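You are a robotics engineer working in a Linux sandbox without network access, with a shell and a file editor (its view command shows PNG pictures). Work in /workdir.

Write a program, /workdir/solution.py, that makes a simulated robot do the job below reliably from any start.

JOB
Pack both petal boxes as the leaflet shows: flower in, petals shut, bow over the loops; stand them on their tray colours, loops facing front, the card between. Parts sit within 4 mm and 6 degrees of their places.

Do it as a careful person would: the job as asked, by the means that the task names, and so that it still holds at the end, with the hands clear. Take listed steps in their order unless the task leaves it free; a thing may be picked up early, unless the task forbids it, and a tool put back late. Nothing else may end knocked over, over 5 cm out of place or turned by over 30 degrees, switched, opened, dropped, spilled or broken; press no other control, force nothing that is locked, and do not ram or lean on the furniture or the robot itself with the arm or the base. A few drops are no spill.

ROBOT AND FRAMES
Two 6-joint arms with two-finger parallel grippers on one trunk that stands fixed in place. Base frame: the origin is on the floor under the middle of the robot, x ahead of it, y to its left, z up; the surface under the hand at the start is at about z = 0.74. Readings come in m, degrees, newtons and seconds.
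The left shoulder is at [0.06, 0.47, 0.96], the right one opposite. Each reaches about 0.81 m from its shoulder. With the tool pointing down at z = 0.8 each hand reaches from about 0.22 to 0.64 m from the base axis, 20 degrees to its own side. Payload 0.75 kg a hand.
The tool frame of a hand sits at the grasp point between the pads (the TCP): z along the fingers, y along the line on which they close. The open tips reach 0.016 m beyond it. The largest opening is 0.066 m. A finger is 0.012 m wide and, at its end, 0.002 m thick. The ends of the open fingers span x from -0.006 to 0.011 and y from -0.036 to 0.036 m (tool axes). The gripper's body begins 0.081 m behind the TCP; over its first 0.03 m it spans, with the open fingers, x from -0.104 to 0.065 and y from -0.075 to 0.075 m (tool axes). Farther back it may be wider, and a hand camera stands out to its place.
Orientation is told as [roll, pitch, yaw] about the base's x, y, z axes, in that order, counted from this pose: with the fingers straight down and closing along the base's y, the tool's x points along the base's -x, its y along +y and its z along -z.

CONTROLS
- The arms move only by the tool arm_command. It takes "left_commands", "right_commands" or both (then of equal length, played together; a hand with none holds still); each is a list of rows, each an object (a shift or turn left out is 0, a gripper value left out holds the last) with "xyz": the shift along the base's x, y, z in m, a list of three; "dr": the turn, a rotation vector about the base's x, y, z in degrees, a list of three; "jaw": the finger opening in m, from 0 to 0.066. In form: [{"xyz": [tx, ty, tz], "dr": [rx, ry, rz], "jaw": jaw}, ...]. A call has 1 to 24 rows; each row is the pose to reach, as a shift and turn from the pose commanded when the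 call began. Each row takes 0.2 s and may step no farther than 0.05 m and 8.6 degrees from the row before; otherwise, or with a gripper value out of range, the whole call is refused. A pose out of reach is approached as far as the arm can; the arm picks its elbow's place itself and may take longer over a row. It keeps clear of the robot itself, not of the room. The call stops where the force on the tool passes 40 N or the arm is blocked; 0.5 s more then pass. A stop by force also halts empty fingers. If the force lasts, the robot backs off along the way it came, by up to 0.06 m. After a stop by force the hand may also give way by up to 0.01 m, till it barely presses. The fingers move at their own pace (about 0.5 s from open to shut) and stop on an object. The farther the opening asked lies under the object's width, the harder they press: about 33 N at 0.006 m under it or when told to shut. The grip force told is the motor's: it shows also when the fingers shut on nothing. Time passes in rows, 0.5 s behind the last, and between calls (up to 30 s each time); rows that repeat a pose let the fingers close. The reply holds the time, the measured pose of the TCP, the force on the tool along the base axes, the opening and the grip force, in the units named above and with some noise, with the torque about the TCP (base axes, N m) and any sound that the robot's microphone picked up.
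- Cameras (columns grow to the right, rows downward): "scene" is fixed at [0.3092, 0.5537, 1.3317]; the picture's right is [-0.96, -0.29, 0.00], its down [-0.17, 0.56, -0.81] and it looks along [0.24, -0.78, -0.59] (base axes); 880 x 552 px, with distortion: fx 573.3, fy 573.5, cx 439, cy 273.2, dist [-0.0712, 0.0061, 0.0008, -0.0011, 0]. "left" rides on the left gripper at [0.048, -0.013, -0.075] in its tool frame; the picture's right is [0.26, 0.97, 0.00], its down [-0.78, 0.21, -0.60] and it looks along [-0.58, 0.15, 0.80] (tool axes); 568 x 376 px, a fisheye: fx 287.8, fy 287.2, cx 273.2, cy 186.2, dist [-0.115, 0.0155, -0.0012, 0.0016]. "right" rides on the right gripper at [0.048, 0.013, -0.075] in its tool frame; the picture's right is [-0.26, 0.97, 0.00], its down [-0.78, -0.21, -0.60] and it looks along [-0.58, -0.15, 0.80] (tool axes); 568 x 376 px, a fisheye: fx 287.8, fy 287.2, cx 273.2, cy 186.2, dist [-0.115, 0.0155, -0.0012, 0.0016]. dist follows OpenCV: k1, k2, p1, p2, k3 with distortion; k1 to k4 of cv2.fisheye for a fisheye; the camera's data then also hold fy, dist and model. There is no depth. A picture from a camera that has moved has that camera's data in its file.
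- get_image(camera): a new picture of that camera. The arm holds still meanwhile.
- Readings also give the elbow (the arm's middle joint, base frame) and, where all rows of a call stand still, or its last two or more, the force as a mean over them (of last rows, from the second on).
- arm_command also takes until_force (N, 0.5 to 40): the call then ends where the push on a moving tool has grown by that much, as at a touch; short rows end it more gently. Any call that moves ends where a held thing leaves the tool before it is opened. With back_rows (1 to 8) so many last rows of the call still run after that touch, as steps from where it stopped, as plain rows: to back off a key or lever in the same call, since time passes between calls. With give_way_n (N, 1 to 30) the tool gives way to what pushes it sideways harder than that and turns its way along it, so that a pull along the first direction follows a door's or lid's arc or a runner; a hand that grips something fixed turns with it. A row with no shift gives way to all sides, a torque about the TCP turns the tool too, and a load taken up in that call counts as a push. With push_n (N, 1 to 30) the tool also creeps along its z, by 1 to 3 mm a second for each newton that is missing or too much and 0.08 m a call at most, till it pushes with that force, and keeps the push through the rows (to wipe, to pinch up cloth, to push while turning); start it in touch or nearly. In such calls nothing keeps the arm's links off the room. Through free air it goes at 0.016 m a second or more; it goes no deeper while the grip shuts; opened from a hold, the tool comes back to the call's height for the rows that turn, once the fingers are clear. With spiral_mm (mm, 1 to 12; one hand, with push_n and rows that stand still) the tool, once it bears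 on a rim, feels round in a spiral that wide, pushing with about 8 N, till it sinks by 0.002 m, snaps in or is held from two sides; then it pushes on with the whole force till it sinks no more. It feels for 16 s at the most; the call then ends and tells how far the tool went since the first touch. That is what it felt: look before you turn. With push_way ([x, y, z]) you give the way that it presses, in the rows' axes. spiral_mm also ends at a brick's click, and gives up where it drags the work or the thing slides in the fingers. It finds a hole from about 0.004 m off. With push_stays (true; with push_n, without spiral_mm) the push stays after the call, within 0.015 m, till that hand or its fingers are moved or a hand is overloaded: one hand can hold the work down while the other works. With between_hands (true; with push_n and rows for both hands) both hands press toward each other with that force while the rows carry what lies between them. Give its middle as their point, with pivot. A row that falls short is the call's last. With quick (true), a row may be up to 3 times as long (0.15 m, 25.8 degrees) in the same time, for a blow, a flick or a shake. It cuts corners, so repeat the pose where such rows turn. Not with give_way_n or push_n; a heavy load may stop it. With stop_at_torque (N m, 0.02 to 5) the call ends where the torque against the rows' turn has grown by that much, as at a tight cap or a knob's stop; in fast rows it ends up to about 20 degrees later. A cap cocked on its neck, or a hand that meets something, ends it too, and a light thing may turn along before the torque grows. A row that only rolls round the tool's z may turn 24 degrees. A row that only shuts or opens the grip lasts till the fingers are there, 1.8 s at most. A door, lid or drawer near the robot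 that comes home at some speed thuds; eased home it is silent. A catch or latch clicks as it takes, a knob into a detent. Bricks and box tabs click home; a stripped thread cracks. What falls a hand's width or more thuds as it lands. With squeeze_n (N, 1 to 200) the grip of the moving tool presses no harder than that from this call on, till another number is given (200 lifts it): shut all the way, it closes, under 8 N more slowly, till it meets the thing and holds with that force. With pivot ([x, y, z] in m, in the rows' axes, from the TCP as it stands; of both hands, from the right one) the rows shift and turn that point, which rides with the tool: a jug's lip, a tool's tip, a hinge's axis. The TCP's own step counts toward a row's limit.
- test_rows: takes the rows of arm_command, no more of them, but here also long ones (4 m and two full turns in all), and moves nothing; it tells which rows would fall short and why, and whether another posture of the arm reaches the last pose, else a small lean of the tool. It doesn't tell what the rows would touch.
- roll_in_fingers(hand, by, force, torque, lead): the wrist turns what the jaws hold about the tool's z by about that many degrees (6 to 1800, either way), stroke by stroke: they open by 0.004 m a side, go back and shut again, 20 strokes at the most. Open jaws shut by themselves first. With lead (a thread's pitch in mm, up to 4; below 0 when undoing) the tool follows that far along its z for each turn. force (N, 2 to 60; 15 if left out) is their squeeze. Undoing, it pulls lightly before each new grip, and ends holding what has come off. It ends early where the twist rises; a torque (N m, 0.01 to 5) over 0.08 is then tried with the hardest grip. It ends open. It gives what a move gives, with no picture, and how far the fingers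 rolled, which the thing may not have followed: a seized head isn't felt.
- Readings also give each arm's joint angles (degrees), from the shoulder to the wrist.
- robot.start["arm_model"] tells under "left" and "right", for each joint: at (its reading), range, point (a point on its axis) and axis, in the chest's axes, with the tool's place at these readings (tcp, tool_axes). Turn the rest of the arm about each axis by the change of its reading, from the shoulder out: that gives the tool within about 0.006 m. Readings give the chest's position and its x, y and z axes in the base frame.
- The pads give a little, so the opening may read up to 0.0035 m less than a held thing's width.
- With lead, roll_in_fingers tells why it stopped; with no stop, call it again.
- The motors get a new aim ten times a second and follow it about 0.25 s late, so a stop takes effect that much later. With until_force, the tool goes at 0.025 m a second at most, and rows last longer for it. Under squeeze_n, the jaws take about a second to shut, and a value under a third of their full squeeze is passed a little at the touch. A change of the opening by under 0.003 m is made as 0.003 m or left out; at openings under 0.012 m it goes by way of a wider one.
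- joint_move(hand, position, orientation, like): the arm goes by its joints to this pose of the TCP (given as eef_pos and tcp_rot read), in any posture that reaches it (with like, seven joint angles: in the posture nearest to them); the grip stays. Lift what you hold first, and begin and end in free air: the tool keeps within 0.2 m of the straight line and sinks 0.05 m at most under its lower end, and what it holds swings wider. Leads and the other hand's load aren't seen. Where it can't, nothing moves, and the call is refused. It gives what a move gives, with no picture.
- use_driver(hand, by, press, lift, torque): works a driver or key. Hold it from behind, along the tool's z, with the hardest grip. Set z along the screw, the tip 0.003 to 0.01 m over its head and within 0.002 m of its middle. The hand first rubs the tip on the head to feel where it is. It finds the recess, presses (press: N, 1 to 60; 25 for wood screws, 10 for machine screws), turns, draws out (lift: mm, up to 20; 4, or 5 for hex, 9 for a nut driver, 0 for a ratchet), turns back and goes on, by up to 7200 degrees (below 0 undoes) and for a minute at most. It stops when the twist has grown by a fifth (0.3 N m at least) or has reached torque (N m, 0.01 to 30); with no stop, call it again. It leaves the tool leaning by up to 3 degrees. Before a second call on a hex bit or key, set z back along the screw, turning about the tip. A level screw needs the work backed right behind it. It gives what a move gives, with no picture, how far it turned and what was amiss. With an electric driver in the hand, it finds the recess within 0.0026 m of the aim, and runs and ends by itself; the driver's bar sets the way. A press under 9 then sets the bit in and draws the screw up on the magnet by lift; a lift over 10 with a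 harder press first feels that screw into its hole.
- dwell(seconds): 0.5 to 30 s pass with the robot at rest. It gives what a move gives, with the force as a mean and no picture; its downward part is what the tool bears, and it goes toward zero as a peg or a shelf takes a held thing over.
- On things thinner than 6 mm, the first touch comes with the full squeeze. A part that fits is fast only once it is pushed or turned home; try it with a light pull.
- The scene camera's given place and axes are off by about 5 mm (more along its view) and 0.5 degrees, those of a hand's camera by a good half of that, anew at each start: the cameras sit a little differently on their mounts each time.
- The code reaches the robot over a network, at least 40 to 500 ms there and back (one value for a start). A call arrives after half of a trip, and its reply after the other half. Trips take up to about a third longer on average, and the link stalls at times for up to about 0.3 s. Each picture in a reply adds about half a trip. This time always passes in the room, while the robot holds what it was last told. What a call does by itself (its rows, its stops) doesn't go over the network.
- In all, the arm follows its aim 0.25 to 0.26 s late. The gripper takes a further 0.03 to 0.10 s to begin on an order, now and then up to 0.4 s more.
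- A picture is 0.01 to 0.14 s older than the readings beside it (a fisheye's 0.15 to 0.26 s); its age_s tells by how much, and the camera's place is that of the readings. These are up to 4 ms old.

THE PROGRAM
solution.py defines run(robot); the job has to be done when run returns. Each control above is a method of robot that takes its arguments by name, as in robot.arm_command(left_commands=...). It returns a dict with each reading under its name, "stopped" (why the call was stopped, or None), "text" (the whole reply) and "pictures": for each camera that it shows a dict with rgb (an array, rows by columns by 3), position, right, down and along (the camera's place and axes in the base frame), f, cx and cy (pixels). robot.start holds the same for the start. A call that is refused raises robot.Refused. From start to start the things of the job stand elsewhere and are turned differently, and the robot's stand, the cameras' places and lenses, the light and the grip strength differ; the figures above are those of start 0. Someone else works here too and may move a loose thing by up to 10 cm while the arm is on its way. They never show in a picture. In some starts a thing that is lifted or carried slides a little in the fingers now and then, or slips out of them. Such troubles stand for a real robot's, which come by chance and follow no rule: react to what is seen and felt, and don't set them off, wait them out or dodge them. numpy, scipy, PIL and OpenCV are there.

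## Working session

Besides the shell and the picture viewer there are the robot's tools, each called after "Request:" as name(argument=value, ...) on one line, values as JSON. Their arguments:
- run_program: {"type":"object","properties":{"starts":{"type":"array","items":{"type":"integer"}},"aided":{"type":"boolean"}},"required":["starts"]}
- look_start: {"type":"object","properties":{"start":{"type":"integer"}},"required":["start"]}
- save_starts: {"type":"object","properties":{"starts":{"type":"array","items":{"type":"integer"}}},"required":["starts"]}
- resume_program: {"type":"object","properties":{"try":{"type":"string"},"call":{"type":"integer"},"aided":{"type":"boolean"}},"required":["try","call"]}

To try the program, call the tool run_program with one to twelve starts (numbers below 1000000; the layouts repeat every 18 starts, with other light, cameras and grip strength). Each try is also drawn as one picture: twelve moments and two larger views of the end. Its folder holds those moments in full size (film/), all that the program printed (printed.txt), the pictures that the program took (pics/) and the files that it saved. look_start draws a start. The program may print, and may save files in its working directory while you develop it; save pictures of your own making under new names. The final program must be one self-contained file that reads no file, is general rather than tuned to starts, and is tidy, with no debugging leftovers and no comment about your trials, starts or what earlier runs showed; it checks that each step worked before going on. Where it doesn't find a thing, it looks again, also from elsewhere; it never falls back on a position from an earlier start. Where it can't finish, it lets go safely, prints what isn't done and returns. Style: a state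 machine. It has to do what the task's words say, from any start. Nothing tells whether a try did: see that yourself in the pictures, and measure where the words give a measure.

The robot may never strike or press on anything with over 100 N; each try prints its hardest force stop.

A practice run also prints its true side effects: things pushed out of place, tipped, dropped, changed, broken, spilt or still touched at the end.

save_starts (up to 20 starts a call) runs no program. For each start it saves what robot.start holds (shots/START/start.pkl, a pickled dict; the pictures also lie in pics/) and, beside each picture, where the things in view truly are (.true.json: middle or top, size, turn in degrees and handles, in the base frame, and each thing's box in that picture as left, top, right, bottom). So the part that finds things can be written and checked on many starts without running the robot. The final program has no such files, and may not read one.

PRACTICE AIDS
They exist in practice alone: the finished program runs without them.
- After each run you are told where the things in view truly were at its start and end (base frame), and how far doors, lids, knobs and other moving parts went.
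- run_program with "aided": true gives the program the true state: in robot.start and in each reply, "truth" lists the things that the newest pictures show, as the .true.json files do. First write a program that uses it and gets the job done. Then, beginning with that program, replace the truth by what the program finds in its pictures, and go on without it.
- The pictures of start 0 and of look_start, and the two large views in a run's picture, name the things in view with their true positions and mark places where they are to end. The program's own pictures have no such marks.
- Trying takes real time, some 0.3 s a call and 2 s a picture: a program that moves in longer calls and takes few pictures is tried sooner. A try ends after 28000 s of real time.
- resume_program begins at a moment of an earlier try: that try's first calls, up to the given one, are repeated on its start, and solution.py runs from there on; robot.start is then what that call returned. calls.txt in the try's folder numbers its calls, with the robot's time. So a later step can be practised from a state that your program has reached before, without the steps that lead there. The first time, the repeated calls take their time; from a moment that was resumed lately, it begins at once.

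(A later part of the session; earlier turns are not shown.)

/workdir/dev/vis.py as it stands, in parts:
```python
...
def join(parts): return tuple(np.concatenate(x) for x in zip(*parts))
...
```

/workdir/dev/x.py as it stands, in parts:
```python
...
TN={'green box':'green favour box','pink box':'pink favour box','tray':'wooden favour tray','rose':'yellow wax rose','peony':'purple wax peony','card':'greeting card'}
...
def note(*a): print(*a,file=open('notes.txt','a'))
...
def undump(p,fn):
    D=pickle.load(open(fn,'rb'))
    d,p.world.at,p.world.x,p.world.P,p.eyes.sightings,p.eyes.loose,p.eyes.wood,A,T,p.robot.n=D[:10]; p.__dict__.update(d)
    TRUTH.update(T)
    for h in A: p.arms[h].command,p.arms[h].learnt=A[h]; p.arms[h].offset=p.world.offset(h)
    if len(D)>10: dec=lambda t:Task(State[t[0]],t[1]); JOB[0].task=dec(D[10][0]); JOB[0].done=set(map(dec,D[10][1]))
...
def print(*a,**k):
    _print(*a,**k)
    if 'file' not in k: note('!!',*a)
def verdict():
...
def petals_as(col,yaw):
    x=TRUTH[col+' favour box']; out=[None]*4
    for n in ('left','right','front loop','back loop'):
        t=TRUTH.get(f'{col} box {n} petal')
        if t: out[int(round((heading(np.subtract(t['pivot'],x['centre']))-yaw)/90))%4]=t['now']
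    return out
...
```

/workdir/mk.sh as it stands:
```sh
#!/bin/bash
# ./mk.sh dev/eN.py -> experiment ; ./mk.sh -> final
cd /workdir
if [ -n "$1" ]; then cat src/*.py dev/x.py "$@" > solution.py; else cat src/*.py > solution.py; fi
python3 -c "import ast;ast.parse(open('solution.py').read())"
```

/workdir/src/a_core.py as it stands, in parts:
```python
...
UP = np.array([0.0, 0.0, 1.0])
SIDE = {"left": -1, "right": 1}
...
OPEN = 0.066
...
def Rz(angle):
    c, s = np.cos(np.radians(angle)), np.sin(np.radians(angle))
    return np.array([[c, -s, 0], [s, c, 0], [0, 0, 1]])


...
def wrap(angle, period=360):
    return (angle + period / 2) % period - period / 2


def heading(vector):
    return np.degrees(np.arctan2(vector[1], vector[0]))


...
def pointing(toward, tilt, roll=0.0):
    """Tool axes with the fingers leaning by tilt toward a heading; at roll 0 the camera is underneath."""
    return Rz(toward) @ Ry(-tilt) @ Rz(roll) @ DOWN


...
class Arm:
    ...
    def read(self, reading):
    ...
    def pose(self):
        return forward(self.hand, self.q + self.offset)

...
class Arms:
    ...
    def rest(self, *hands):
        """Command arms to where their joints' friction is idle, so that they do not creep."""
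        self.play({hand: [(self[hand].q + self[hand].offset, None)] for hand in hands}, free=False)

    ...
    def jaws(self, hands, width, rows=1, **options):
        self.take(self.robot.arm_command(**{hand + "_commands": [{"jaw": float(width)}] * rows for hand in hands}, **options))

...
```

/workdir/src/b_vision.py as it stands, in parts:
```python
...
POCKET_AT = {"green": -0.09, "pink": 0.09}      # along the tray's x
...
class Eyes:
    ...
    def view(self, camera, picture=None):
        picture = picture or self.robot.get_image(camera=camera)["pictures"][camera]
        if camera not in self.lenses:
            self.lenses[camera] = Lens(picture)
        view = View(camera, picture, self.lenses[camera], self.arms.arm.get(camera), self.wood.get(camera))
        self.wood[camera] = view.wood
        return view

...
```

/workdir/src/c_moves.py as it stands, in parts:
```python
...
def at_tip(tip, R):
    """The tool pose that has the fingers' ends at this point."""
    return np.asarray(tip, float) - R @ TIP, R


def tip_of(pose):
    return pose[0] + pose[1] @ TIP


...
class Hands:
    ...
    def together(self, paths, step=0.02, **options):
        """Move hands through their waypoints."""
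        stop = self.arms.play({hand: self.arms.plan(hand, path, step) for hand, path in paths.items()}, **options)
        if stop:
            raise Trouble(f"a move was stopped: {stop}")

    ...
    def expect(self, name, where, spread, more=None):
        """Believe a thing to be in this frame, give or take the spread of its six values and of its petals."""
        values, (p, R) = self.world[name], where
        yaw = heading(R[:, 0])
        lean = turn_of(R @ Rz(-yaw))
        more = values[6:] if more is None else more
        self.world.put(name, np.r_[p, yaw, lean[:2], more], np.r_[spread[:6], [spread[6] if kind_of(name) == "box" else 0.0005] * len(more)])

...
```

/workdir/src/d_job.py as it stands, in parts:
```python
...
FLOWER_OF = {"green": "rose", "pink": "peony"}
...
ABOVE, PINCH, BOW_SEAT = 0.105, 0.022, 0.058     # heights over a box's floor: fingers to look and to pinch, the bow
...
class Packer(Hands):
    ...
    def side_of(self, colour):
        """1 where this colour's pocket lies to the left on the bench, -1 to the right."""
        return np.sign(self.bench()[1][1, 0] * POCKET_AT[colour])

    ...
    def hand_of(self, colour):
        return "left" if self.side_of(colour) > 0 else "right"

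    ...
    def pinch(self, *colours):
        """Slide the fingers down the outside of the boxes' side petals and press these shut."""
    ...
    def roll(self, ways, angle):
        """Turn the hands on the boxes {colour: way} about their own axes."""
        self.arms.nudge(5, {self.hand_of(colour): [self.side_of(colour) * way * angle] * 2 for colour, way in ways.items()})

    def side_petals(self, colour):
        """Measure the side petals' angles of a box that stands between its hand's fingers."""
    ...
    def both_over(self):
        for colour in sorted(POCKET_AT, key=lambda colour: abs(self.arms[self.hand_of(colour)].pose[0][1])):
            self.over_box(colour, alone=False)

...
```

```bash
cd /workdir
cat > dev/e42.py <<'E'
def st(p):
    o=[]
    for c in POCKET_AT:
        a=petals_as(c,p.world[c+' box'][3]); b=TRUTH[c+' favour box']; o.append('%s %s y%d z%d'%(c[0],' '.join('?' if v is None else '%.1f'%v for v in a),b['yaw'],b['centre'][2]*1e3-740))
    t=TRUTH['wooden favour tray']; return ' | '.join(o)+' | T %d %d %d'%(t['centre'][0]*1e3,t['centre'][1]*1e3,t['yaw'])
def hs(p): return ' '.join('%s %.1f %.1f r%.1f w%.1f'%(h[0],*(p.arms[h].pose[0][:2]*1e3),heading(-p.arms[h].pose[1][:,0]),p.arms[h].width*1e3) for h in SIDE)
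def main(p):
    undump(p,'/workdir/runs/043_start111/s388.pkl')
    ways={c:p.side_of(c) for c in POCKET_AT}; H=list(SIDE)
    p.both_over(); p.pinch(*POCKET_AT)
    floor={c:p.world[c+' box'][:3].copy() for c in ways}; yaw=wrap(p.world['tray'][3]+90,180)
    def at(c,tw,dy=0): return at_tip(floor[c]+UP*PINCH+[0,dy,0],pointing(yaw+ways[c]*tw,0))
    def go(tws,dy=0,**o): p.together({p.hand_of(c):[at(c,tw,dy*ways[c]) for tw in tws] for c in ways},**o)
    first=True
    for sq,tw,ease in [(6,10,0),(6,10,1.5),(6,13,1.5),(12,10,1.5),(12,13,1.5),(3,13,1.5)]:
        for dy in (0,0.0006,-0.0006):
            if not first:
                go([4,4,4],dy); p.arms.jaws(H,0,squeeze_n=sq)
            first=False; a=hs(p)
            go([4,8,tw,tw],dy,free=False,squeeze_n=sq); b=hs(p); sb=st(p)
            if ease: p.arms.jaws(H,0,2,squeeze_n=ease)
            c_=hs(p)
            p.arms.jaws(H,OPEN,2); s1=st(p)
            if dy==0:
                for h in H: p.eyes.view(h)
            note('sq',sq,'tw',tw,'ease',ease,'dy',dy*1e3,'t%.0f'%p.robot.last['time_s'],'\n    pinch',a,'\n    heavy',b,'  ',sb,'\n    eased',c_,'\n    open ',s1)
    go([4,4]); p.eyes.view('scene'); note(verdict())
E
./mk.sh dev/e42.py
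```

```text
(no output)
```

Request:
resume_program(try="043_start111", call=388, aided=true)

```text
start 111: the program ran to its end; ended at 816 s after 109 calls; force stops 0; side effects: none; picture: runs/044_start111/film.png
truly, at the start (base frame, m): wooden favour tray middle [0.494, -0.023, 0.749], turned -95.0 degrees; green favour box middle [0.306, 0.024, 0.74], turned -69.0 degrees; yellow wax rose middle [0.447, 0.285, 0.755], turned -87.0 degrees; ribbon bow middle [0.355, 0.15, 0.746], turned -103.0 degrees; pink favour box middle [0.377, -0.151, 0.74], turned -25.0 degrees; purple wax peony middle [0.427, -0.308, 0.75], turned -86.0 degrees; ribbon bow middle [0.291, -0.333, 0.746], turned 29.0 degrees; greeting card middle [0.512, -0.321, 0.773], turned -96.0 degrees; green box front loop petal middle [0.285, 0.077, 0.757], turned to 72.1 degrees (shut 0.0, open 70.0); green box left petal middle [0.353, 0.042, 0.752], turned to 72.2 degrees (shut 0.0, open 70.0); pink box right petal middle [0.355, -0.197, 0.752], turned to 72.2 degrees (shut 0.0, open 70.0); pink box back loop petal middle [0.428, -0.175, 0.757], turned to 72.1 degrees (shut 0.0, open 70.0); green box right petal middle [0.259, 0.006, 0.752], turned to 72.2 degrees (shut 0.0, open 70.0); green box back loop petal middle [0.326, -0.029, 0.757], turned to 72.1 degrees (shut 0.0, open 70.0); pink box front loop petal middle [0.325, -0.127, 0.757], turned to 72.1 degrees (shut 0.0, open 70.0); pink box left petal middle [0.398, -0.106, 0.752], turned to 72.2 degrees (shut 0.0, open 70.0)
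truly, at the end (base frame, m): wooden favour tray middle [0.329, 0.001, 0.749], turned -89.0 degrees; green favour box middle [0.328, 0.091, 0.746], turned -175.0 degrees; yellow wax rose middle [0.328, 0.089, 0.762], turned -165.0 degrees; ribbon bow middle [0.329, 0.092, 0.81], turned -175.0 degrees; pink favour box middle [0.331, -0.089, 0.746], turned 177.0 degrees; purple wax peony middle [0.328, -0.085, 0.757], turned -8.0 degrees; ribbon bow middle [0.332, -0.089, 0.81], turned 177.0 degrees; greeting card middle [0.512, -0.321, 0.773], turned -96.0 degrees; green box front loop petal middle [0.349, 0.093, 0.779], turned to -0.0 degrees (shut 0.0, open 70.0); pink box front loop petal middle [0.352, -0.09, 0.779], turned to -0.0 degrees (shut 0.0, open 70.0); pink box back loop petal middle [0.31, -0.088, 0.779], turned to -0.0 degrees (shut 0.0, open 70.0); pink box left petal middle [0.329, -0.115, 0.772], turned to 4.4 degrees (shut 0.0, open 70.0); pink box right petal middle [0.332, -0.062, 0.772], turned to 5.4 degrees (shut 0.0, open 70.0); green box right petal middle [0.325, 0.118, 0.772], turned to 4.2 degrees (shut 0.0, open 70.0); green box back loop petal middle [0.306, 0.09, 0.779], turned to -0.0 degrees (shut 0.0, open 70.0); green box left petal middle [0.33, 0.065, 0.772], turned to 5.6 degrees (shut 0.0, open 70.0)
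truly, parts that move: green box front loop petal turns from 0 (shut) to 70 (open) degrees: 72.1 at the start, -0 to 72.1 on the way, -0 at the end; green box left petal turns from 0 (shut) to 70 (open) degrees: 72.2 at the start, -0 to 84 on the way, 5.6 at the end; pink box right petal turns from 0 (shut) to 70 (open) degrees: 72.2 at the start, -0 to 84 on the way, 5.4 at the end; pink box back loop petal turns from 0 (shut) to 70 (open) degrees: 72.1 at the start, -0 to 72.1 on the way, -0 at the end; green box right petal turns from 0 (shut) to 70 (open) degrees: 72.2 at the start, -0 to 72.6 on the way, 4.2 at the end; green box back loop petal turns from 0 (shut) to 70 (open) degrees: 72.1 at the start, -0 to 72.1 on the way, -0 at the end; pink box front loop petal turns from 0 (shut) to 70 (open) degrees: 72.1 at the start, -0 to 72.1 on the way, -0 at the end; pink box left petal turns from 0 (shut) to 70 (open) degrees: 72.2 at the start, -0 to 73.2 on the way, 4.4 at the end
```

```bash
cd /workdir; grep -E '^(sq|    (pinch|heavy|open))' runs/044_start111/notes.txt | cut -c1-200 | sed 's/-0\.0/0/g; s/ z6//g' | awk '/^sq/{printf "\n%s %s %s dy%s:",$2,$4,$6,$8} /pinch/{printf " P %s %s/%s %s",$4,$5,$9,$10} /heavy/{printf " H %s %s %s/%s %s %s",$4,$5,$6,$9,$10,$11} /open/{$1=""; printf " O%s",$0}'; grep heavy runs/044_start111/notes.txt | cut -c75-200 | sed -n '1p;7p;13p'
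```

```text
6 10 0 dy0.0: P 90.8 r0.9/-93.2 r0.1 H 89.9 r8.3 w54.1/-92.5 r-7.1 w54.4 O g 0 5.9 0 3.9 y-176 | p 0 4.9 0 5.5 y177 | T 331 1 -90
6 10 0 dy0.6: P 92.2 r4.3/-91.6 r-3.4 H 91.4 r8.1 w53.8/-91.3 r-7.4 w53.8 O g 0 6.2 0 3.7 y-176 | p 0 4.7 0 5.8 y177 | T 330 2 -90
6 10 0 dy-0.6: P 90.5 r4.6/-90.6 r-3.2 H 91.3 r8.3 w54.1/-91.3 r-7.0 w53.8 O g 0 5.1 0 4.6 y-176 | p 0 4.7 0 5.1 y176 | T 331 2 -90
6 10 1.5 dy0.0: P 91.2 r4.2/-92.5 r-3.4 H 90.5 r8.0 w53.8/-92.1 r-8.1 w54.4 O g 0 4.9 0 4.8 y-176 | p 0 4.3 0 6.5 y177 | T 330 1 -90
6 10 1.5 dy0.6: P 92.4 r4.3/-92.2 r-3.3 H 91.3 r8.2 w54.1/-91.4 r-7.0 w53.8 O g 0 6.1 0 3.9 y-176 | p 0 4.1 0 5.7 y176 | T 330 2 -90
6 10 1.5 dy-0.6: P 90.6 r4.5/-91.0 r-3.3 H 91.2 r8.1 w54.1/-91.3 r-7.6 w53.8 O g 0 5.3 0 4.5 y-176 | p 0 4.8 0 5.0 y176 | T 330 2 -90
6 13 1.5 dy0.0: P 91.2 r4.4/-91.2 r-3.4 H 91.3 r10.6 w54.7/-91.5 r-10.1 w54.7 O g 0 5.4 0 4.3 y-176 | p 0 4.4 0 5.5 y176 | T 330 2 -90
6 13 1.5 dy0.6: P 90.9 r4.2/-92.5 r-3.6 H 90.7 r10.6 w54.4/-92.1 r-10.0 w54.7 O g 0 5.6 0 4.2 y-176 | p 0 3.5 0 6.6 y177 | T 330 1 -90
6 13 1.5 dy-0.6: P 90.2 r4.2/-89.9 r-3.3 H 91.6 r11.0 w54.7/-91.7 r-10.6 w54.7 O g 0 5.8 0 4.1 y-176 | p 0 3.8 0 6.1 y176 | T 329 2 -90
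12 10 1.5 dy0.0: P 90.8 r4.4/-91.6 r-3.4 H 91.7 r7.5 w53.8/-91.2 r-6.7 w53.8 O g 0 6.1 0 5.7 y-176 | p 0 5.2 0 5.3 y177 | T 329 2 -89
12 10 1.5 dy0.6: P 90.8 r4.0/-92.7 r-3.6 H 90.8 r7.6 w53.8/-91.9 r-6.7 w53.8 O g 0 5.5 0 5.2 y-175 | p 0 4.7 0 5.0 y177 | T 330 1 -89
12 10 1.5 dy-0.6: P 90.3 r4.3/-91.1 r-3.6 H 90.7 r7.7 w53.8/-91.9 r-6.8 w53.8 O g 0 4.9 0 4.8 y-175 | p 0 5.4 0 5.1 y177 | T 330 2 -89
12 13 1.5 dy0.0: P 91.1 r4.5/-91.9 r-3.7 H 90.9 r9.8 w54.1/-91.9 r-8.9 w54.1 O g 0 6.8 0 4.0 y-175 | p 0 3.4 0 6.5 y177 | T 330 1 -89
12 13 1.5 dy0.6: P 91.1 r4.5/-92.7 r-3.4 H 90.7 r9.9 w53.8/-92.1 r-9.1 w54.1 O g 0 6.1 0 3.8 y-175 | p 0 4.3 0 6.1 y177 | T 330 2 -89
12 13 1.5 dy-0.6: P 90.3 r4.4/-90.6 r-3.4 H 91.2 r10.1 w54.1/-91.8 r-8.9 w54.4 O g 0 5.3 0 4.5 y-175 | p 0 4.4 0 5.4 y177 | T 329 2 -89
3 13 1.5 dy0.0: P 90.3 r4.5/-91.6 r-3.2 H 91.3 r12.2 w55.4/-91.8 r-10.9 w55.4 O g 0 5.7 0 4.1 y-175 | p 0 4.7 0 5.2 y177 | T 329 2 -89
3 13 1.5 dy0.6: P 91.3 r4.5/-92.6 r-3.3 H 91.7 r12.0 w55.0/-92.0 r-10.9 w55.4 O g 0 6.7 0 4.2 y-175 | p 0 4.3 0 5.7 y177 | T 330 2 -89
3 13 1.5 dy-0.6: P 90.3 r4.4/-90.6 r-3.2 H 91.6 r11.8 w55.0/-91.6 r-10.6 w55.4 O g 0 5.6 0 4.2 y-175 | p 0 4.4 0 5.4 y177 | T 329 1 -89 -0.0 -0.0 y-174 z7 | p -0.0 -0.0 -0.0 -0.0 y175 z7 | T 331 1 -90 
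.0 -0.0 -0.0 y-174 z7 | p -0.0 -0.0 -0.0 -0.0 y175 z6 | T 330 2 -90 
 -0.0 -0.0 y-174 z7 | p -0.0 -0.0 -0.0 -0.0 y175 z6 | T 330 2 -89 
```

```bash
cd /workdir; python3 - <<'E'
import re,numpy as np
t=open('runs/044_start111/notes.txt').read().split('\nsq ')[1:]
for b in t:
    l=b.split('\n'); f=lambda s:[float(x) for x in re.findall(r'-?\d+\.\d+',s)]
    P,H,E,O=f(l[1]),f(l[2]),f(l[3]),f(l[4])
    print(l[0][:32].ljust(32),'g dx %.1f dy %.1f dr %.1f w %.1f off %.2f sum %.1f | p dx %.1f dy %.1f dr %.1f w %.1f off %.2f sum %.1f'%(E[0]-H[0],E[1]-H[1],E[2]-H[2],E[3],(O[1]-O[3])/2,O[1]+O[3],E[4]-H[4],E[5]-H[5],E[6]-H[6],E[7],(O[5]-O[7])/2,O[5]+O[7]),'x %.1f>%.1f %.1f>%.1f'%(P[0],H[0],P[4],H[4]))
E
```

```text
6 tw 10 ease 0 dy 0.0 t675       g dx 0.0 dy 0.0 dr 0.0 w 54.1 off 1.00 sum 9.8 | p dx 0.0 dy 0.0 dr 0.0 w 54.4 off -0.30 sum 10.4 x 335.7>334.1 335.8>334.6
6 tw 10 ease 0 dy 0.6 t683       g dx 0.0 dy 0.0 dr 0.0 w 53.8 off 1.25 sum 9.9 | p dx 0.0 dy 0.0 dr 0.0 w 53.8 off -0.55 sum 10.5 x 334.8>334.2 336.9>336.2
6 tw 10 ease 0 dy -0.6 t689      g dx 0.0 dy 0.0 dr 0.0 w 54.1 off 0.25 sum 9.7 | p dx 0.0 dy 0.0 dr 0.0 w 53.8 off -0.20 sum 9.8 x 335.0>335.6 336.9>336.7
6 tw 10 ease 1.5 dy 0.0 t697     g dx 0.1 dy 0.0 dr 1.1 w 54.4 off 0.05 sum 9.7 | p dx 0.0 dy 0.0 dr -0.1 w 54.4 off -1.10 sum 10.8 x 335.3>334.6 335.3>335.1
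6 tw 10 ease 1.5 dy 0.6 t705     g dx 0.0 dy 0.0 dr 0.9 w 54.7 off 1.10 sum 10.0 | p dx -0.1 dy -0.1 dr -1.3 w 54.7 off -0.80 sum 9.8 x 333.9>333.0 335.4>334.2
6 tw 10 ease 1.5 dy -0.6 t713    g dx -0.1 dy 0.1 dr 1.3 w 54.7 off 0.40 sum 9.8 | p dx -0.1 dy -0.1 dr -0.9 w 54.4 off -0.10 sum 9.8 x 334.2>334.5 336.9>337.1
6 tw 13 ease 1.5 dy 0.0 t721     g dx -0.1 dy 0.2 dr 1.7 w 55.4 off 0.55 sum 9.7 | p dx -0.1 dy -0.1 dr -1.1 w 55.4 off -0.55 sum 9.9 x 334.5>334.3 336.0>334.8
6 tw 13 ease 1.5 dy 0.6 t730     g dx 0.0 dy 0.1 dr 1.6 w 55.4 off 0.70 sum 9.8 | p dx -0.4 dy -0.3 dr -1.1 w 55.4 off -1.55 sum 10.1 x 335.1>333.9 336.1>335.5
6 tw 13 ease 1.5 dy -0.6 t738    g dx -1.4 dy 0.7 dr 1.5 w 55.7 off 0.85 sum 9.9 | p dx -1.1 dy 0.3 dr -1.0 w 55.7 off -1.15 sum 9.9 x 334.9>335.6 337.9>337.5
12 tw 10 ease 1.5 dy 0.0 t746    g dx -0.1 dy 0.1 dr 1.9 w 54.4 off 0.20 sum 11.8 | p dx 0.3 dy -0.2 dr -1.6 w 54.4 off -0.05 sum 10.5 x 335.0>335.2 335.2>335.3
12 tw 10 ease 1.5 dy 0.6 t755    g dx -0.4 dy 0.1 dr 1.5 w 54.4 off 0.15 sum 10.7 | p dx -0.7 dy -0.2 dr -1.6 w 54.7 off -0.15 sum 9.7 x 334.1>334.5 336.0>335.9
12 tw 10 ease 1.5 dy -0.6 t762   g dx -0.1 dy 0.1 dr 1.6 w 54.4 off 0.05 sum 9.7 | p dx 0.0 dy -0.1 dr -1.7 w 54.7 off 0.15 sum 10.5 x 335.0>335.3 336.5>336.5
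12 tw 13 ease 1.5 dy 0.0 t770    g dx -0.1 dy 0.1 dr 2.5 w 55.4 off 1.40 sum 10.8 | p dx -0.6 dy -0.3 dr -2.3 w 55.7 off -1.55 sum 9.9 x 335.0>334.6 336.6>335.5
12 tw 13 ease 1.5 dy 0.6 t779    g dx 0.0 dy 0.3 dr 2.3 w 55.0 off 1.15 sum 9.9 | p dx -0.2 dy -0.2 dr -1.9 w 55.4 off -0.90 sum 10.4 x 335.1>333.5 335.8>335.5
12 tw 13 ease 1.5 dy -0.6 t787   g dx -0.7 dy 0.1 dr 2.0 w 55.0 off 0.40 sum 9.8 | p dx -1.0 dy -0.1 dr -2.5 w 55.7 off -0.50 sum 9.8 x 334.6>334.8 336.3>335.5
3 tw 13 ease 1.5 dy 0.0 t796     g dx -0.1 dy 0.1 dr 0.0 w 55.4 off 0.80 sum 9.8 | p dx -0.2 dy 0.0 dr -0.3 w 55.4 off -0.25 sum 9.9 x 334.9>335.8 336.6>336.8
3 tw 13 ease 1.5 dy 0.6 t806     g dx -0.1 dy 0.0 dr 0.2 w 55.0 off 1.25 sum 10.9 | p dx -0.3 dy -0.1 dr -0.5 w 55.7 off -0.70 sum 10.0 x 335.5>334.5 334.9>335.2
3 tw 13 ease 1.5 dy -0.6 t814    g dx -0.5 dy -0.4 dr 0.8 w 55.4 off 0.70 sum 9.8 | p dx -1.0 dy -1.0 dr -0.9 w 55.7 off -0.50 sum 9.8 x 335.2>335.6 335.7>336.1
```

```bash
cd /workdir; python3 - <<'E'
s=open('dev/e42.py').read()
s=s[:s.index('def main')]+'''def main(p):
    undump(p,'/workdir/runs/043_start111/s388.pkl')
    ways={c:p.side_of(c) for c in POCKET_AT}; H=list(SIDE); rng=np.random.default_rng(1)
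    p.both_over(); p.pinch(*POCKET_AT)
    floor={c:p.world[c+' box'][:3].copy() for c in ways}; yaw=wrap(p.world['tray'][3]+90,180); D={c:np.zeros(3) for c in ways}
    def at(c,tw): return at_tip(floor[c]+UP*PINCH+D[c],pointing(yaw+ways[c]*tw,0))
    def go(tws,**o): p.together({p.hand_of(c):[at(c,tw) for tw in tws] for c in ways},**o)
    first=True; way=1
    for w,sq,tw,back,ease in [(1,12,8.5,0,1.5),(1,20,9,0,1.5),(1,20,10,3,1.5),(-1,12,9.5,0,1.5),(-1,20,9,0,1.5),(-1,20,10,3,1.5),(-1,20,10,3,0)]:
        for k in range(3):
            if not first:
                D={c:np.r_[rng.uniform(-.0008,.0008,2),0] for c in ways}
                go([4,4,4]); p.arms.jaws(H,0,squeeze_n=6)
            first=False; a=hs(p); pre=[4]
            if w!=way: way=w; ways={c:-v for c,v in ways.items()}; pre=[0,4]
            go(pre+[7,tw,tw],free=False,squeeze_n=sq); b=hs(p); sb=st(p)
            if back: p.roll(ways,-back)
            c_=hs(p)
            if ease: p.arms.jaws(H,0,2,squeeze_n=ease)
            p.arms.jaws(H,OPEN,2); s1=st(p)
            for c in ways: p.expect(c+' box',(floor[c],Rz(yaw+4*ways[c])),[0.001]*3+[1]*4,[0,5,0,5])
            g=[p.side_petals(c) for c in ways]
            note('sq',sq,'tw',tw,'back',back,'ease',ease,'way',w,np.round([D[c][:2]*1e3 for c in D],1).ravel(),'t%.0f'%p.robot.last['time_s'],'\\n    pinch',a,'\\n    heavy',b,'  ',sb,'\\n    eased',c_,'\\n    open ',s1,'G',*np.round(g,1))
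    go([4,4]); p.eyes.view('scene'); note(verdict())
'''
open('dev/e43.py','w').write(s)
E
./mk.sh dev/e43.py
```

```text
(no output)
```

Request:
resume_program(try="043_start111", call=388, aided=true)

```text
start 111: the program ran to its end; ended at 866 s after 163 calls; force stops 0; side effects: none; picture: runs/045_start111/film.png
truly, at the start (base frame, m): wooden favour tray middle [0.494, -0.023, 0.749], turned -95.0 degrees; green favour box middle [0.306, 0.024, 0.74], turned -69.0 degrees; yellow wax rose middle [0.447, 0.285, 0.755], turned -87.0 degrees; ribbon bow middle [0.355, 0.15, 0.746], turned -103.0 degrees; pink favour box middle [0.377, -0.151, 0.74], turned -25.0 degrees; purple wax peony middle [0.427, -0.308, 0.75], turned -86.0 degrees; ribbon bow middle [0.291, -0.333, 0.746], turned 29.0 degrees; greeting card middle [0.512, -0.321, 0.773], turned -96.0 degrees; green box front loop petal middle [0.285, 0.077, 0.757], turned to 72.1 degrees (shut 0.0, open 70.0); green box left petal middle [0.353, 0.042, 0.752], turned to 72.2 degrees (shut 0.0, open 70.0); pink box right petal middle [0.355, -0.197, 0.752], turned to 72.2 degrees (shut 0.0, open 70.0); pink box back loop petal middle [0.428, -0.175, 0.757], turned to 72.1 degrees (shut 0.0, open 70.0); green box right petal middle [0.259, 0.006, 0.752], turned to 72.2 degrees (shut 0.0, open 70.0); green box back loop petal middle [0.326, -0.029, 0.757], turned to 72.1 degrees (shut 0.0, open 70.0); pink box front loop petal middle [0.325, -0.127, 0.757], turned to 72.1 degrees (shut 0.0, open 70.0); pink box left petal middle [0.398, -0.106, 0.752], turned to 72.2 degrees (shut 0.0, open 70.0)
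truly, at the end (base frame, m): wooden favour tray middle [0.324, 0.002, 0.749], turned -91.0 degrees; green favour box middle [0.325, 0.092, 0.746], turned 176.0 degrees; yellow wax rose middle [0.324, 0.087, 0.762], turned 173.0 degrees; ribbon bow middle [0.326, 0.092, 0.81], turned 175.0 degrees; pink favour box middle [0.324, -0.088, 0.746], turned -177.0 degrees; purple wax peony middle [0.321, -0.081, 0.757], turned 20.0 degrees; ribbon bow middle [0.325, -0.088, 0.81], turned -177.0 degrees; greeting card middle [0.512, -0.321, 0.773], turned -96.0 degrees; pink box front loop petal middle [0.345, -0.087, 0.779], turned to -0.0 degrees (shut 0.0, open 70.0); green box front loop petal middle [0.347, 0.091, 0.779], turned to -0.0 degrees (shut 0.0, open 70.0); pink box left petal middle [0.325, -0.115, 0.772], turned to 5.4 degrees (shut 0.0, open 70.0); green box right petal middle [0.327, 0.118, 0.772], turned to 4.3 degrees (shut 0.0, open 70.0); green box left petal middle [0.323, 0.065, 0.772], turned to 6.0 degrees (shut 0.0, open 70.0); green box back loop petal middle [0.304, 0.094, 0.779], turned to -0.0 degrees (shut 0.0, open 70.0); pink box right petal middle [0.322, -0.062, 0.772], turned to 4.4 degrees (shut 0.0, open 70.0); pink box back loop petal middle [0.302, -0.089, 0.779], turned to -0.0 degrees (shut 0.0, open 70.0)
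truly, parts that move: green box front loop petal turns from 0 (shut) to 70 (open) degrees: 72.1 at the start, -0 to 72.1 on the way, -0 at the end; green box left petal turns from 0 (shut) to 70 (open) degrees: 72.2 at the start, -0 to 72.2 on the way, 6 at the end; pink box right petal turns from 0 (shut) to 70 (open) degrees: 72.2 at the start, -0 to 72.2 on the way, 4.4 at the end; pink box back loop petal turns from 0 (shut) to 70 (open) degrees: 72.1 at the start, -0 to 72.1 on the way, -0 at the end; green box right petal turns from 0 (shut) to 70 (open) degrees: 72.2 at the start, -0 to 72.2 on the way, 4.3 at the end; green box back loop petal turns from 0 (shut) to 70 (open) degrees: 72.1 at the start, -0 to 72.1 on the way, -0 at the end; pink box front loop petal turns from 0 (shut) to 70 (open) degrees: 72.1 at the start, -0 to 72.1 on the way, -0 at the end; pink box left petal turns from 0 (shut) to 70 (open) degrees: 72.2 at the start, -0 to 72.2 on the way, 5.4 at the end
```

```bash
cd /workdir; grep -E '^(sq|    (pinch|heavy|open))' runs/045_start111/notes.txt | sed 's/-0\.0/0/g; s/ z6//g' | awk '/^sq/{printf "\n%s %s b%s e%s w%s:",$2,$4,$6,$8,$10} /heavy/{printf " H %s %s %s/%s %s %s",$5,$18,$19,$10,$26,$27} /open/{$1=""; printf " O%s",$0}'; tail -3 runs/045_start111/notes.txt | cut -c1-300
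```

```text
12 8.5 b0 e1.5 w1: H r6.8 | p/r-6.1 T 333 O g 0 4.9 0 4.8 y-176 | p 0 5.7 0 5.6 y177 | T 333 2 -90 G [4.7 4.8] [4.9 6. ]
12 8.5 b0 e1.5 w1: H r7.0 z7 |/r-5.9 | T O g 0 7.6 0 7.2 y-177 | p 0 5.5 0 4.9 y176 | T 332 3 -90 G [7.5 7.2] [4.9 5.2]
12 8.5 b0 e1.5 w1: H r6.9 | p/r-6.9 T 333 O g 0 5.4 0 5.2 y-176 | p 0 5.7 0 4.1 y176 | T 333 2 -90 G [5.2 5. ] [5.1 4.4]
20 9 b0 e1.5 w1: H r6.3 z7 |/r-6.6 | T O g 0 5.4 0 4.8 y-176 | p 0 5.0 0 4.7 y176 | T 333 2 -89 G [5.2 4.8] [4.3 5. ]
20 9 b0 e1.5 w1: H r7.3 z7 |/r-6.7 z7 | O g 0 4.5 0 5.2 y-175 | p 0 6.2 0 5.8 y178 | T 332 2 -89 G [4.4 5.2] [5.6 5.9]
20 9 b0 e1.5 w1: H r7.4 z7 |/r-6.3 | T O g 0 3.9 0 6.1 y-175 | p 0 5.4 0 5.0 y177 | T 332 2 -89 G [4.1 6.2] [4.8 5.2]
20 10 b3 e1.5 w1: H r7.1 | p/r-5.7 T 333 O g 0 4.8 0 4.9 y-175 | p 0 4.8 0 4.9 y177 | T 333 2 -89 G [4.6 4.8] [4.1 5.2]
20 10 b3 e1.5 w1: H r7.1 | p/r-6.6 | T O g 0 4.8 0 4.9 y-175 | p 0 5.5 0 4.2 y177 | T 332 2 -89 G [4.6 4.9] [4.8 4.6]
20 10 b3 e1.5 w1: H r8.0 | p/r-5.8 T 332 O g 0 4.6 0 5.6 y-175 | p 0 5.4 0 4.4 y177 | T 332 2 -89 G [4.4 5.5] [4.8 4.7]
12 9.5 b0 e1.5 w-1: H r-6.4 z7 |/r7.4 z7 | O g 0 5.0 0 5.0 y177 | p 0 5.7 0 4.7 y-175 | T 332 3 -89 G [5.3 5.2] [5.5 4.5]
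12 9.5 b0 e1.5 w-1: H r-6.9 z7 |/r7.5 z8 | O g 0 6.1 0 6.7 y177 | p 0 7.2 0 6.7 y-176 | T 331 3 -89 G [6.4 7. ] [6.7 6.6]
12 9.5 b0 e1.5 w-1: H r-6.6 z7 |/r7.6 z7 | O g 0 4.1 0 6.2 y177 | p 0 5.8 0 4.8 y-175 | T 330 1 -89 G [4.2 6.5] [5.6 4.5]
20 9 b0 e1.5 w-1: H r-6.3 z7 |/r6.9 z8 | O g 0 4.3 0 5.7 y177 | p 0 7.4 0 6.9 y-175 | T 329 3 -89 G [4.5 6.2] [7. 6.7]
20 9 b0 e1.5 w-1: H r-5.6 z8 |/r6.5 z7 | O g 0 6.6 0 7.4 y177 | p 0 5.9 0 3.9 y-176 | T 329 3 -90 G [6.8 7.9] [5.5 3.8]
20 9 b0 e1.5 w-1: H r-7.1 z7 |/r8.4 z8 | O g 0 6.0 0 7.0 y176 | p 0 7.2 0 5.3 y-177 | T 328 2 -90 G [6.2 7.5] [6.7 5.3]
20 10 b3 e1.5 w-1: H r-6.8 z7 |/r7.2 z7 | O g 0 3.7 0 6.3 y176 | p 0 6.9 0 5.3 y-177 | T 327 2 -91 G [4.1 6.7] [inf inf]
20 10 b3 e1.5 w-1: H r-6.5 z7 |/r6.7 z8 | O g 0 5.2 0 4.6 y176 | p 0 6.2 0 6.1 y-177 | T 327 2 -90 G [5.4 4.4] [5.9 6.7]
20 10 b3 e1.5 w-1: H r-6.8 z7 |/r7.4 z8 | O g 0 6.1 0 4.4 y176 | p 0 6.0 0 6.3 y-177 | T 327 2 -90 G [6.3 4.4] [5.8 6.8]
20 10 b3 e0 w-1: H r-7.5 z8 |/r7.6 z8 | O g 0 5.5 0 5.9 y176 | p 0 6.5 0 5.8 y-177 | T 327 2 -90 G [5.8 6.1] [6.5 6.3]
20 10 b3 e0 w-1: H r-7.1 z7 |/r9.0 z8 | O g 0 4.2 0 6.0 y175 | p 0 5.6 0 5.5 y-177 | T 325 2 -91 G [4.5 7.3] [inf inf]
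20 10 b3 e0 w-1: H r-6.8 z7 |/r6.5 z7 | O g 0 4.3 0 6.0 y176 | p 0 4.4 0 5.4 y-177 | T 324 2 -91 G [4.8 7.2] [inf inf]    eased l 333.8 89.6 r-6.2 w53.1 r 336.8 -89.6 r6.2 w53.4 
    open  g -0.0 4.3 -0.0 6.0 y176 z6 | p -0.0 4.4 -0.0 5.4 y-177 z6 | T 324 2 -91 G [4.8 7.2] [inf inf]
tray [0.324, 0.002] -91 | g [0, -1] z6 yaw -3 tilt 0 [-0.0, 6.0, -0.0, 4.3] fl [5, -1] z16 t0 bow [0, 1] z64 y-1 t3 | p [0, 2] z6 yaw 4 tilt 0 [-0.0, 5.4, -0.0, 4.4] fl [-7, -3] z11 t0 bow [0, 1] z64 y0 t4 | card [320, 194] z33 y-5 t0
```

```bash
cd /workdir
python3 - <<'E'
s=open('dev/e42.py').read()
s=s[:s.index('def main')]+'''def hs(p): return ' '.join('%s %.1f %.1f %.1f r%.1f F%.0f'%(h[0],*(tip_of(p.arms[h].pose)*1e3-[0,0,746]),heading(-p.arms[h].pose[1][:,0]),p.arms[h].force[2]) for h in SIDE)
def main(p):
    undump(p,'/workdir/runs/043_start111/s388.pkl')
    ways={c:p.side_of(c) for c in POCKET_AT}; H=list(SIDE)
    p.both_over(); p.pinch(*POCKET_AT)
    floor={c:p.world[c+' box'][:3].copy() for c in ways}; yaw=wrap(p.world['tray'][3]+90,180)
    def at(c,tw,dz=0): return at_tip(floor[c]+UP*(PINCH-dz),pointing(yaw+ways[c]*tw,0))
    def go(tws,dz=0,**o): p.together({p.hand_of(c):[at(c,tw,dz) for tw in tws] for c in ways},**o)
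    first=True; way=1
    for push,sq,seq in [(0.003,16,(1,1,-1,-1,1,1)),(0.006,16,(-1,-1,1,1)),(0,16,(-1,1,1))]:
        for w in seq:
            if not first:
                go([4,4],-0.001); go([4,4]); p.arms.jaws(H,0,squeeze_n=6)
            first=False; a=hs(p); pre=[4,4]
            if w!=way: way=w; ways={c:-v for c,v in ways.items()}; pre=[-4,0,4]
            go(pre+[7,10,10],push,free=False,squeeze_n=sq); b=hs(p); sb=st(p)
            p.roll(ways,-3)
            p.arms.jaws(H,0,2,squeeze_n=1.5); c_=hs(p)
            p.arms.jaws(H,OPEN,2); s1=st(p)
            for c in ways: p.expect(c+' box',(floor[c],Rz(yaw+4*ways[c])),[0.001]*3+[1]*4,[0,5,0,5])
            g=[p.side_petals(c) for c in ways]
            floor={c:p.world[c+' box'][:3].copy() for c in ways}; yaw=np.mean([wrap(p.world[c+' box'][3],180) for c in ways])
            fl=[np.round(np.subtract(TRUTH[TN[FLOWER_OF[c]]]['centre'],TRUTH[c+' favour box']['centre'])[:2]*1e3) for c in ways]
            note('push',push,'way',w,'t%.0f'%p.robot.last['time_s'],'\\n    pinch',a,'\\n    heavy',b,'  ',sb,'\\n    eased',c_,'\\n    open ',s1,'G',*np.round(g,1),*fl)
    go([4,4]); p.eyes.view('scene'); note(verdict())
'''
open('dev/e44.py','w').write(s)
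E
./mk.sh dev/e44.py
```

```text
(no output)
```

Request:
resume_program(try="043_start111", call=388, aided=true)

```text
start 111: the program ran to its end; ended at 816 s after 125 calls; force stops 0; side effects: none; picture: runs/046_start111/film.png
truly, at the start (base frame, m): wooden favour tray middle [0.494, -0.023, 0.749], turned -95.0 degrees; green favour box middle [0.306, 0.024, 0.74], turned -69.0 degrees; yellow wax rose middle [0.447, 0.285, 0.755], turned -87.0 degrees; ribbon bow middle [0.355, 0.15, 0.746], turned -103.0 degrees; pink favour box middle [0.377, -0.151, 0.74], turned -25.0 degrees; purple wax peony middle [0.427, -0.308, 0.75], turned -86.0 degrees; ribbon bow middle [0.291, -0.333, 0.746], turned 29.0 degrees; greeting card middle [0.512, -0.321, 0.773], turned -96.0 degrees; green box front loop petal middle [0.285, 0.077, 0.757], turned to 72.1 degrees (shut 0.0, open 70.0); green box left petal middle [0.353, 0.042, 0.752], turned to 72.2 degrees (shut 0.0, open 70.0); pink box right petal middle [0.355, -0.197, 0.752], turned to 72.2 degrees (shut 0.0, open 70.0); pink box back loop petal middle [0.428, -0.175, 0.757], turned to 72.1 degrees (shut 0.0, open 70.0); green box right petal middle [0.259, 0.006, 0.752], turned to 72.2 degrees (shut 0.0, open 70.0); green box back loop petal middle [0.326, -0.029, 0.757], turned to 72.1 degrees (shut 0.0, open 70.0); pink box front loop petal middle [0.325, -0.127, 0.757], turned to 72.1 degrees (shut 0.0, open 70.0); pink box left petal middle [0.398, -0.106, 0.752], turned to 72.2 degrees (shut 0.0, open 70.0)
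truly, at the end (base frame, m): wooden favour tray middle [0.336, 0.001, 0.749], turned -90.0 degrees; green favour box middle [0.336, 0.091, 0.746], turned -176.0 degrees; yellow wax rose middle [0.336, 0.088, 0.762], turned -171.0 degrees; ribbon bow middle [0.337, 0.091, 0.81], turned -176.0 degrees; pink favour box middle [0.335, -0.089, 0.746], turned 176.0 degrees; purple wax peony middle [0.333, -0.087, 0.757], turned 0.0 degrees; ribbon bow middle [0.337, -0.089, 0.81], turned 176.0 degrees; greeting card middle [0.512, -0.321, 0.773], turned -96.0 degrees; pink box front loop petal middle [0.357, -0.091, 0.779], turned to -0.0 degrees (shut 0.0, open 70.0); green box front loop petal middle [0.357, 0.093, 0.779], turned to -0.0 degrees (shut 0.0, open 70.0); green box back loop petal middle [0.314, 0.09, 0.779], turned to -0.0 degrees (shut 0.0, open 70.0); pink box back loop petal middle [0.314, -0.087, 0.779], turned to -0.0 degrees (shut 0.0, open 70.0); pink box left petal middle [0.333, -0.116, 0.772], turned to 5.0 degrees (shut 0.0, open 70.0); green box right petal middle [0.334, 0.117, 0.772], turned to 4.1 degrees (shut 0.0, open 70.0); green box left petal middle [0.338, 0.064, 0.772], turned to 5.7 degrees (shut 0.0, open 70.0); pink box right petal middle [0.337, -0.063, 0.772], turned to 4.7 degrees (shut 0.0, open 70.0)
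truly, parts that move: green box front loop petal turns from 0 (shut) to 70 (open) degrees: 72.1 at the start, -0 to 72.1 on the way, -0 at the end; green box left petal turns from 0 (shut) to 70 (open) degrees: 72.2 at the start, -0 to 72.2 on the way, 5.7 at the end; pink box right petal turns from 0 (shut) to 70 (open) degrees: 72.2 at the start, -0 to 72.2 on the way, 4.7 at the end; pink box back loop petal turns from 0 (shut) to 70 (open) degrees: 72.1 at the start, -0 to 72.1 on the way, -0 at the end; green box right petal turns from 0 (shut) to 70 (open) degrees: 72.2 at the start, -0 to 72.2 on the way, 4.1 at the end; green box back loop petal turns from 0 (shut) to 70 (open) degrees: 72.1 at the start, -0 to 72.1 on the way, -0 at the end; pink box front loop petal turns from 0 (shut) to 70 (open) degrees: 72.1 at the start, -0 to 72.1 on the way, -0 at the end; pink box left petal turns from 0 (shut) to 70 (open) degrees: 72.2 at the start, -0 to 72.2 on the way, 5 at the end
```

```bash
cd /workdir; grep -E '^(push|    (pinch|heavy|open))' runs/046_start111/notes.txt | sed 's/-0\.0/0/g; s/ z6//g; s/g 0 0 0 0/g/; s/p 0 0 0 0/p/'; tail -1 runs/046_start111/notes.txt | cut -c1-300
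```

```text
push 0.003 way 1 t677 
    pinch l 330.4 90.8 22.2 r0.6 F1 r 332.4 -91.8 21.4 r0.2 F-0 
    heavy l 331.4 90.0 21.7 r6.6 F0 r 332.8 -91.4 21.1 r-6.2 F1    g y-174 | p y175 | T 333 1 -90 
    open  g 0 4.9 0 5.3 y-176 | p 0 3.9 0 5.9 y176 | T 333 1 -90 G [5.  4.8] [5.2 4.3] [0. 0.] [-2.  1.]
push 0.003 way 1 t688 
    pinch l 332.2 90.3 21.8 r4.2 F2 r 331.9 -93.1 20.0 r-3.6 F2 
    heavy l 332.1 89.4 21.7 r7.1 F0 r 332.5 -91.6 20.0 r-6.9 F0    g y-174 | p y175 | T 333 1 -90 
    open  g 0 5.7 0 5.7 y-176 | p 0 5.1 0 5.0 y176 | T 333 1 -90 G [5.4 5.7] [4.5 5.2] [-1. -1.] [-2.  1.]
push 0.003 way -1 t700 
    pinch l 332.1 89.6 22.9 r3.6 F2 r 335.0 -92.3 22.1 r-3.8 F2 
    heavy l 333.3 89.1 22.6 r-7.0 F5 r 335.5 -91.6 22.0 r6.5 F4    g y174 | p y-174 | T 333 1 -90 
    open  g 0 7.3 0 4.2 y176 | p 0 4.4 0 5.5 y-176 | T 333 1 -90 G [7.5 4. ] [3.9 5.4] [ 0. -2.] [-2.  1.]
push 0.003 way -1 t711 
    pinch l 333.1 88.8 20.9 r-4.2 F3 r 333.2 -91.5 20.9 r3.8 F2 
    heavy l 334.1 88.7 20.8 r-6.8 F4 r 334.4 -92.3 20.9 r6.7 F1    g y175 | p y-174 | T 334 1 -90 
    open  g 0 6.0 0 4.6 y176 | p 0 4.6 0 5.3 y-176 | T 334 1 -90 G [6.4 4.4] [4.  5.2] [ 0. -2.] [-2.  1.]
push 0.003 way 1 t722 
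    pinch l 333.6 89.3 22.2 r-4.1 F0 r 335.9 -91.9 22.4 r3.7 F1 
    heavy l 334.4 89.1 21.9 r6.8 F3 r 336.8 -92.4 22.0 r-6.8 F3    g y-174 | p y175 | T 334 1 -90 
    open  g 0 5.5 0 5.5 y-176 | p 0 5.9 0 5.6 y177 | T 335 1 -90 G [5.3 5.5] [5.4 5.7] [ 0. -2.] [-2.  1.]
push 0.003 way 1 t734 
    pinch l 334.2 89.7 21.8 r3.8 F2 r 336.7 -92.2 21.2 r-4.3 F2 
    heavy l 334.2 89.3 21.6 r6.4 F1 r 336.8 -92.4 20.9 r-6.5 F0    g y-174 | p y175 | T 335 1 -90 
    open  g 0 6.1 0 5.8 y-176 | p 0 4.9 0 5.4 y176 | T 335 1 -90 G [6.  5.8] [4.4 5.6] [ 0. -2.] [-2.  1.]
push 0.006 way -1 t746 
    pinch l 333.2 90.3 21.4 r3.5 F3 r 336.2 -92.4 22.6 r-4.6 F2 
    heavy l 335.2 89.1 20.7 r-7.1 F7 r 337.4 -91.6 21.7 r6.5 F6    g y175 | p y-174 | T 335 1 -90 
    open  g 0 7.7 0 3.7 y176 | p 0 3.0 0 6.9 y-176 | T 335 1 -90 G [8.  3.8] [2.3 6.7] [ 0. -3.] [-3.  2.]
push 0.006 way -1 t757 
    pinch l 335.1 89.4 21.5 r-4.3 F1 r 335.9 -91.2 23.2 r4.0 F-1 
    heavy l 336.2 89.2 20.8 r-7.2 F10 r 337.0 -91.2 22.4 r6.4 F10    g y175 | p y-175 | T 335 1 -90 
    open  g 0 7.4 0 3.4 y176 | p 0 2.4 0 7.6 y-176 | T 336 1 -90 G [7.7 3. ] [1.8 7.5] [ 0. -2.] [-2.  1.]
push 0.006 way 1 t769 
    pinch l 335.1 89.9 22.1 r-4.5 F1 r 337.4 -91.4 21.5 r3.7 F1 
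    heavy l 336.8 89.2 21.4 r6.8 F8 r 338.8 -91.3 20.9 r-7.0 F6    g y-175 | p y175 | T 336 1 -90 
    open  g 0 8.5 0 2.4 y-176 | p 0 4.0 0 6.3 y176 | T 336 1 -90 G [8.3 2.2] [3.4 5.9] [ 0. -3.] [-3.  2.]
push 0.006 way 1 t780 
    pinch l 336.0 89.6 21.4 r3.8 F1 r 336.2 -92.4 21.1 r-4.3 F2 
    heavy l 337.0 89.4 21.2 r6.6 F4 r 336.9 -91.4 20.5 r-6.9 F7    g y-174 | p y175 | T 336 1 -90 
    open  g 0 5.7 0 5.0 y-176 | p 0 3.1 0 7.3 y176 | T 336 1 -90 G [5.5 4.8] [2.6 7.1] [ 0. -3.] [-2.  3.]
push 0 way -1 t791 
    pinch l 336.3 90.2 22.1 r3.7 F2 r 338.6 -92.0 22.6 r-4.0 F2 
    heavy l 336.2 89.5 22.5 r-6.8 F1 r 338.4 -91.7 23.1 r6.6 F0    g y175 z7 | p y-174 z7 | T 336 1 -90 
    open  g 0 6.2 0 3.8 y176 | p 0 4.7 0 5.2 y-176 | T 336 1 -90 G [6.3 3.5] [4.2 4.9] [ 0. -4.] [-2.  2.]
push 0 way 1 t802 
    pinch l 335.8 89.1 20.3 r-4.2 F2 r 336.9 -92.2 21.8 r3.8 F-0 
    heavy l 336.1 89.0 20.4 r6.3 F-4 r 336.6 -92.1 22.0 r-6.8 F-0    g y-174 | p y174 z7 | T 336 1 -90 
    open  g 0 5.7 0 5.9 y-176 | p 0 6.1 0 6.5 y177 | T 336 1 -90 G [5.6 6. ] [5.5 6.3] [ 0. -3.] [-2.  2.]
push 0 way 1 t813 
    pinch l 335.9 89.4 21.9 r3.6 F3 r 338.0 -91.1 22.6 r-4.5 F1 
    heavy l 335.6 89.3 21.9 r6.2 F-1 r 337.2 -92.2 22.6 r-7.0 F-1    g y-174 | p y174 z7 | T 336 1 -90 
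    open  g 0 4.1 0 5.7 y-176 | p 0 4.7 0 5.0 y176 | T 336 1 -90 G [4.  5.7] [4.  5.1] [ 0. -3.] [-2.  2.]
tray [0.336, 0.001] -90 | g [0, 0] z6 yaw 4 tilt 0 [-0.0, 5.7, -0.0, 4.1] fl [3, 0] z16 t0 bow [0, 1] z64 y0 t4 | p [0, -1] z6 yaw -4 tilt 0 [-0.0, 5.0, -0.0, 4.7] fl [-2, -2] z11 t0 bow [0, 2] z64 y0 t4 | card [322, 176] z33 y-6 t0
```

```bash
cd /workdir; python3 - <<'E'
s=open('dev/e44.py').read()
s=s.replace("for push,sq,seq in [(0.003,16,(1,1,-1,-1,1,1)),(0.006,16,(-1,-1,1,1)),(0,16,(-1,1,1))]:","for push,sq,seq in [(0.0005,16,(1,1,1,-1,-1,1,1)),(0.0005,10,(1,1,-1,-1,1,1))]:")
s=s.replace("            p.roll(ways,-3)\n","            p.arms.rest(*H); d_=hs(p)\n")
s=s.replace("'\\n    eased',c_,","'\\n    rest ',d_,'\\n    eased',c_,")
open('dev/e45.py','w').write(s)
E
./mk.sh dev/e45.py
```

```text
(no output)
```

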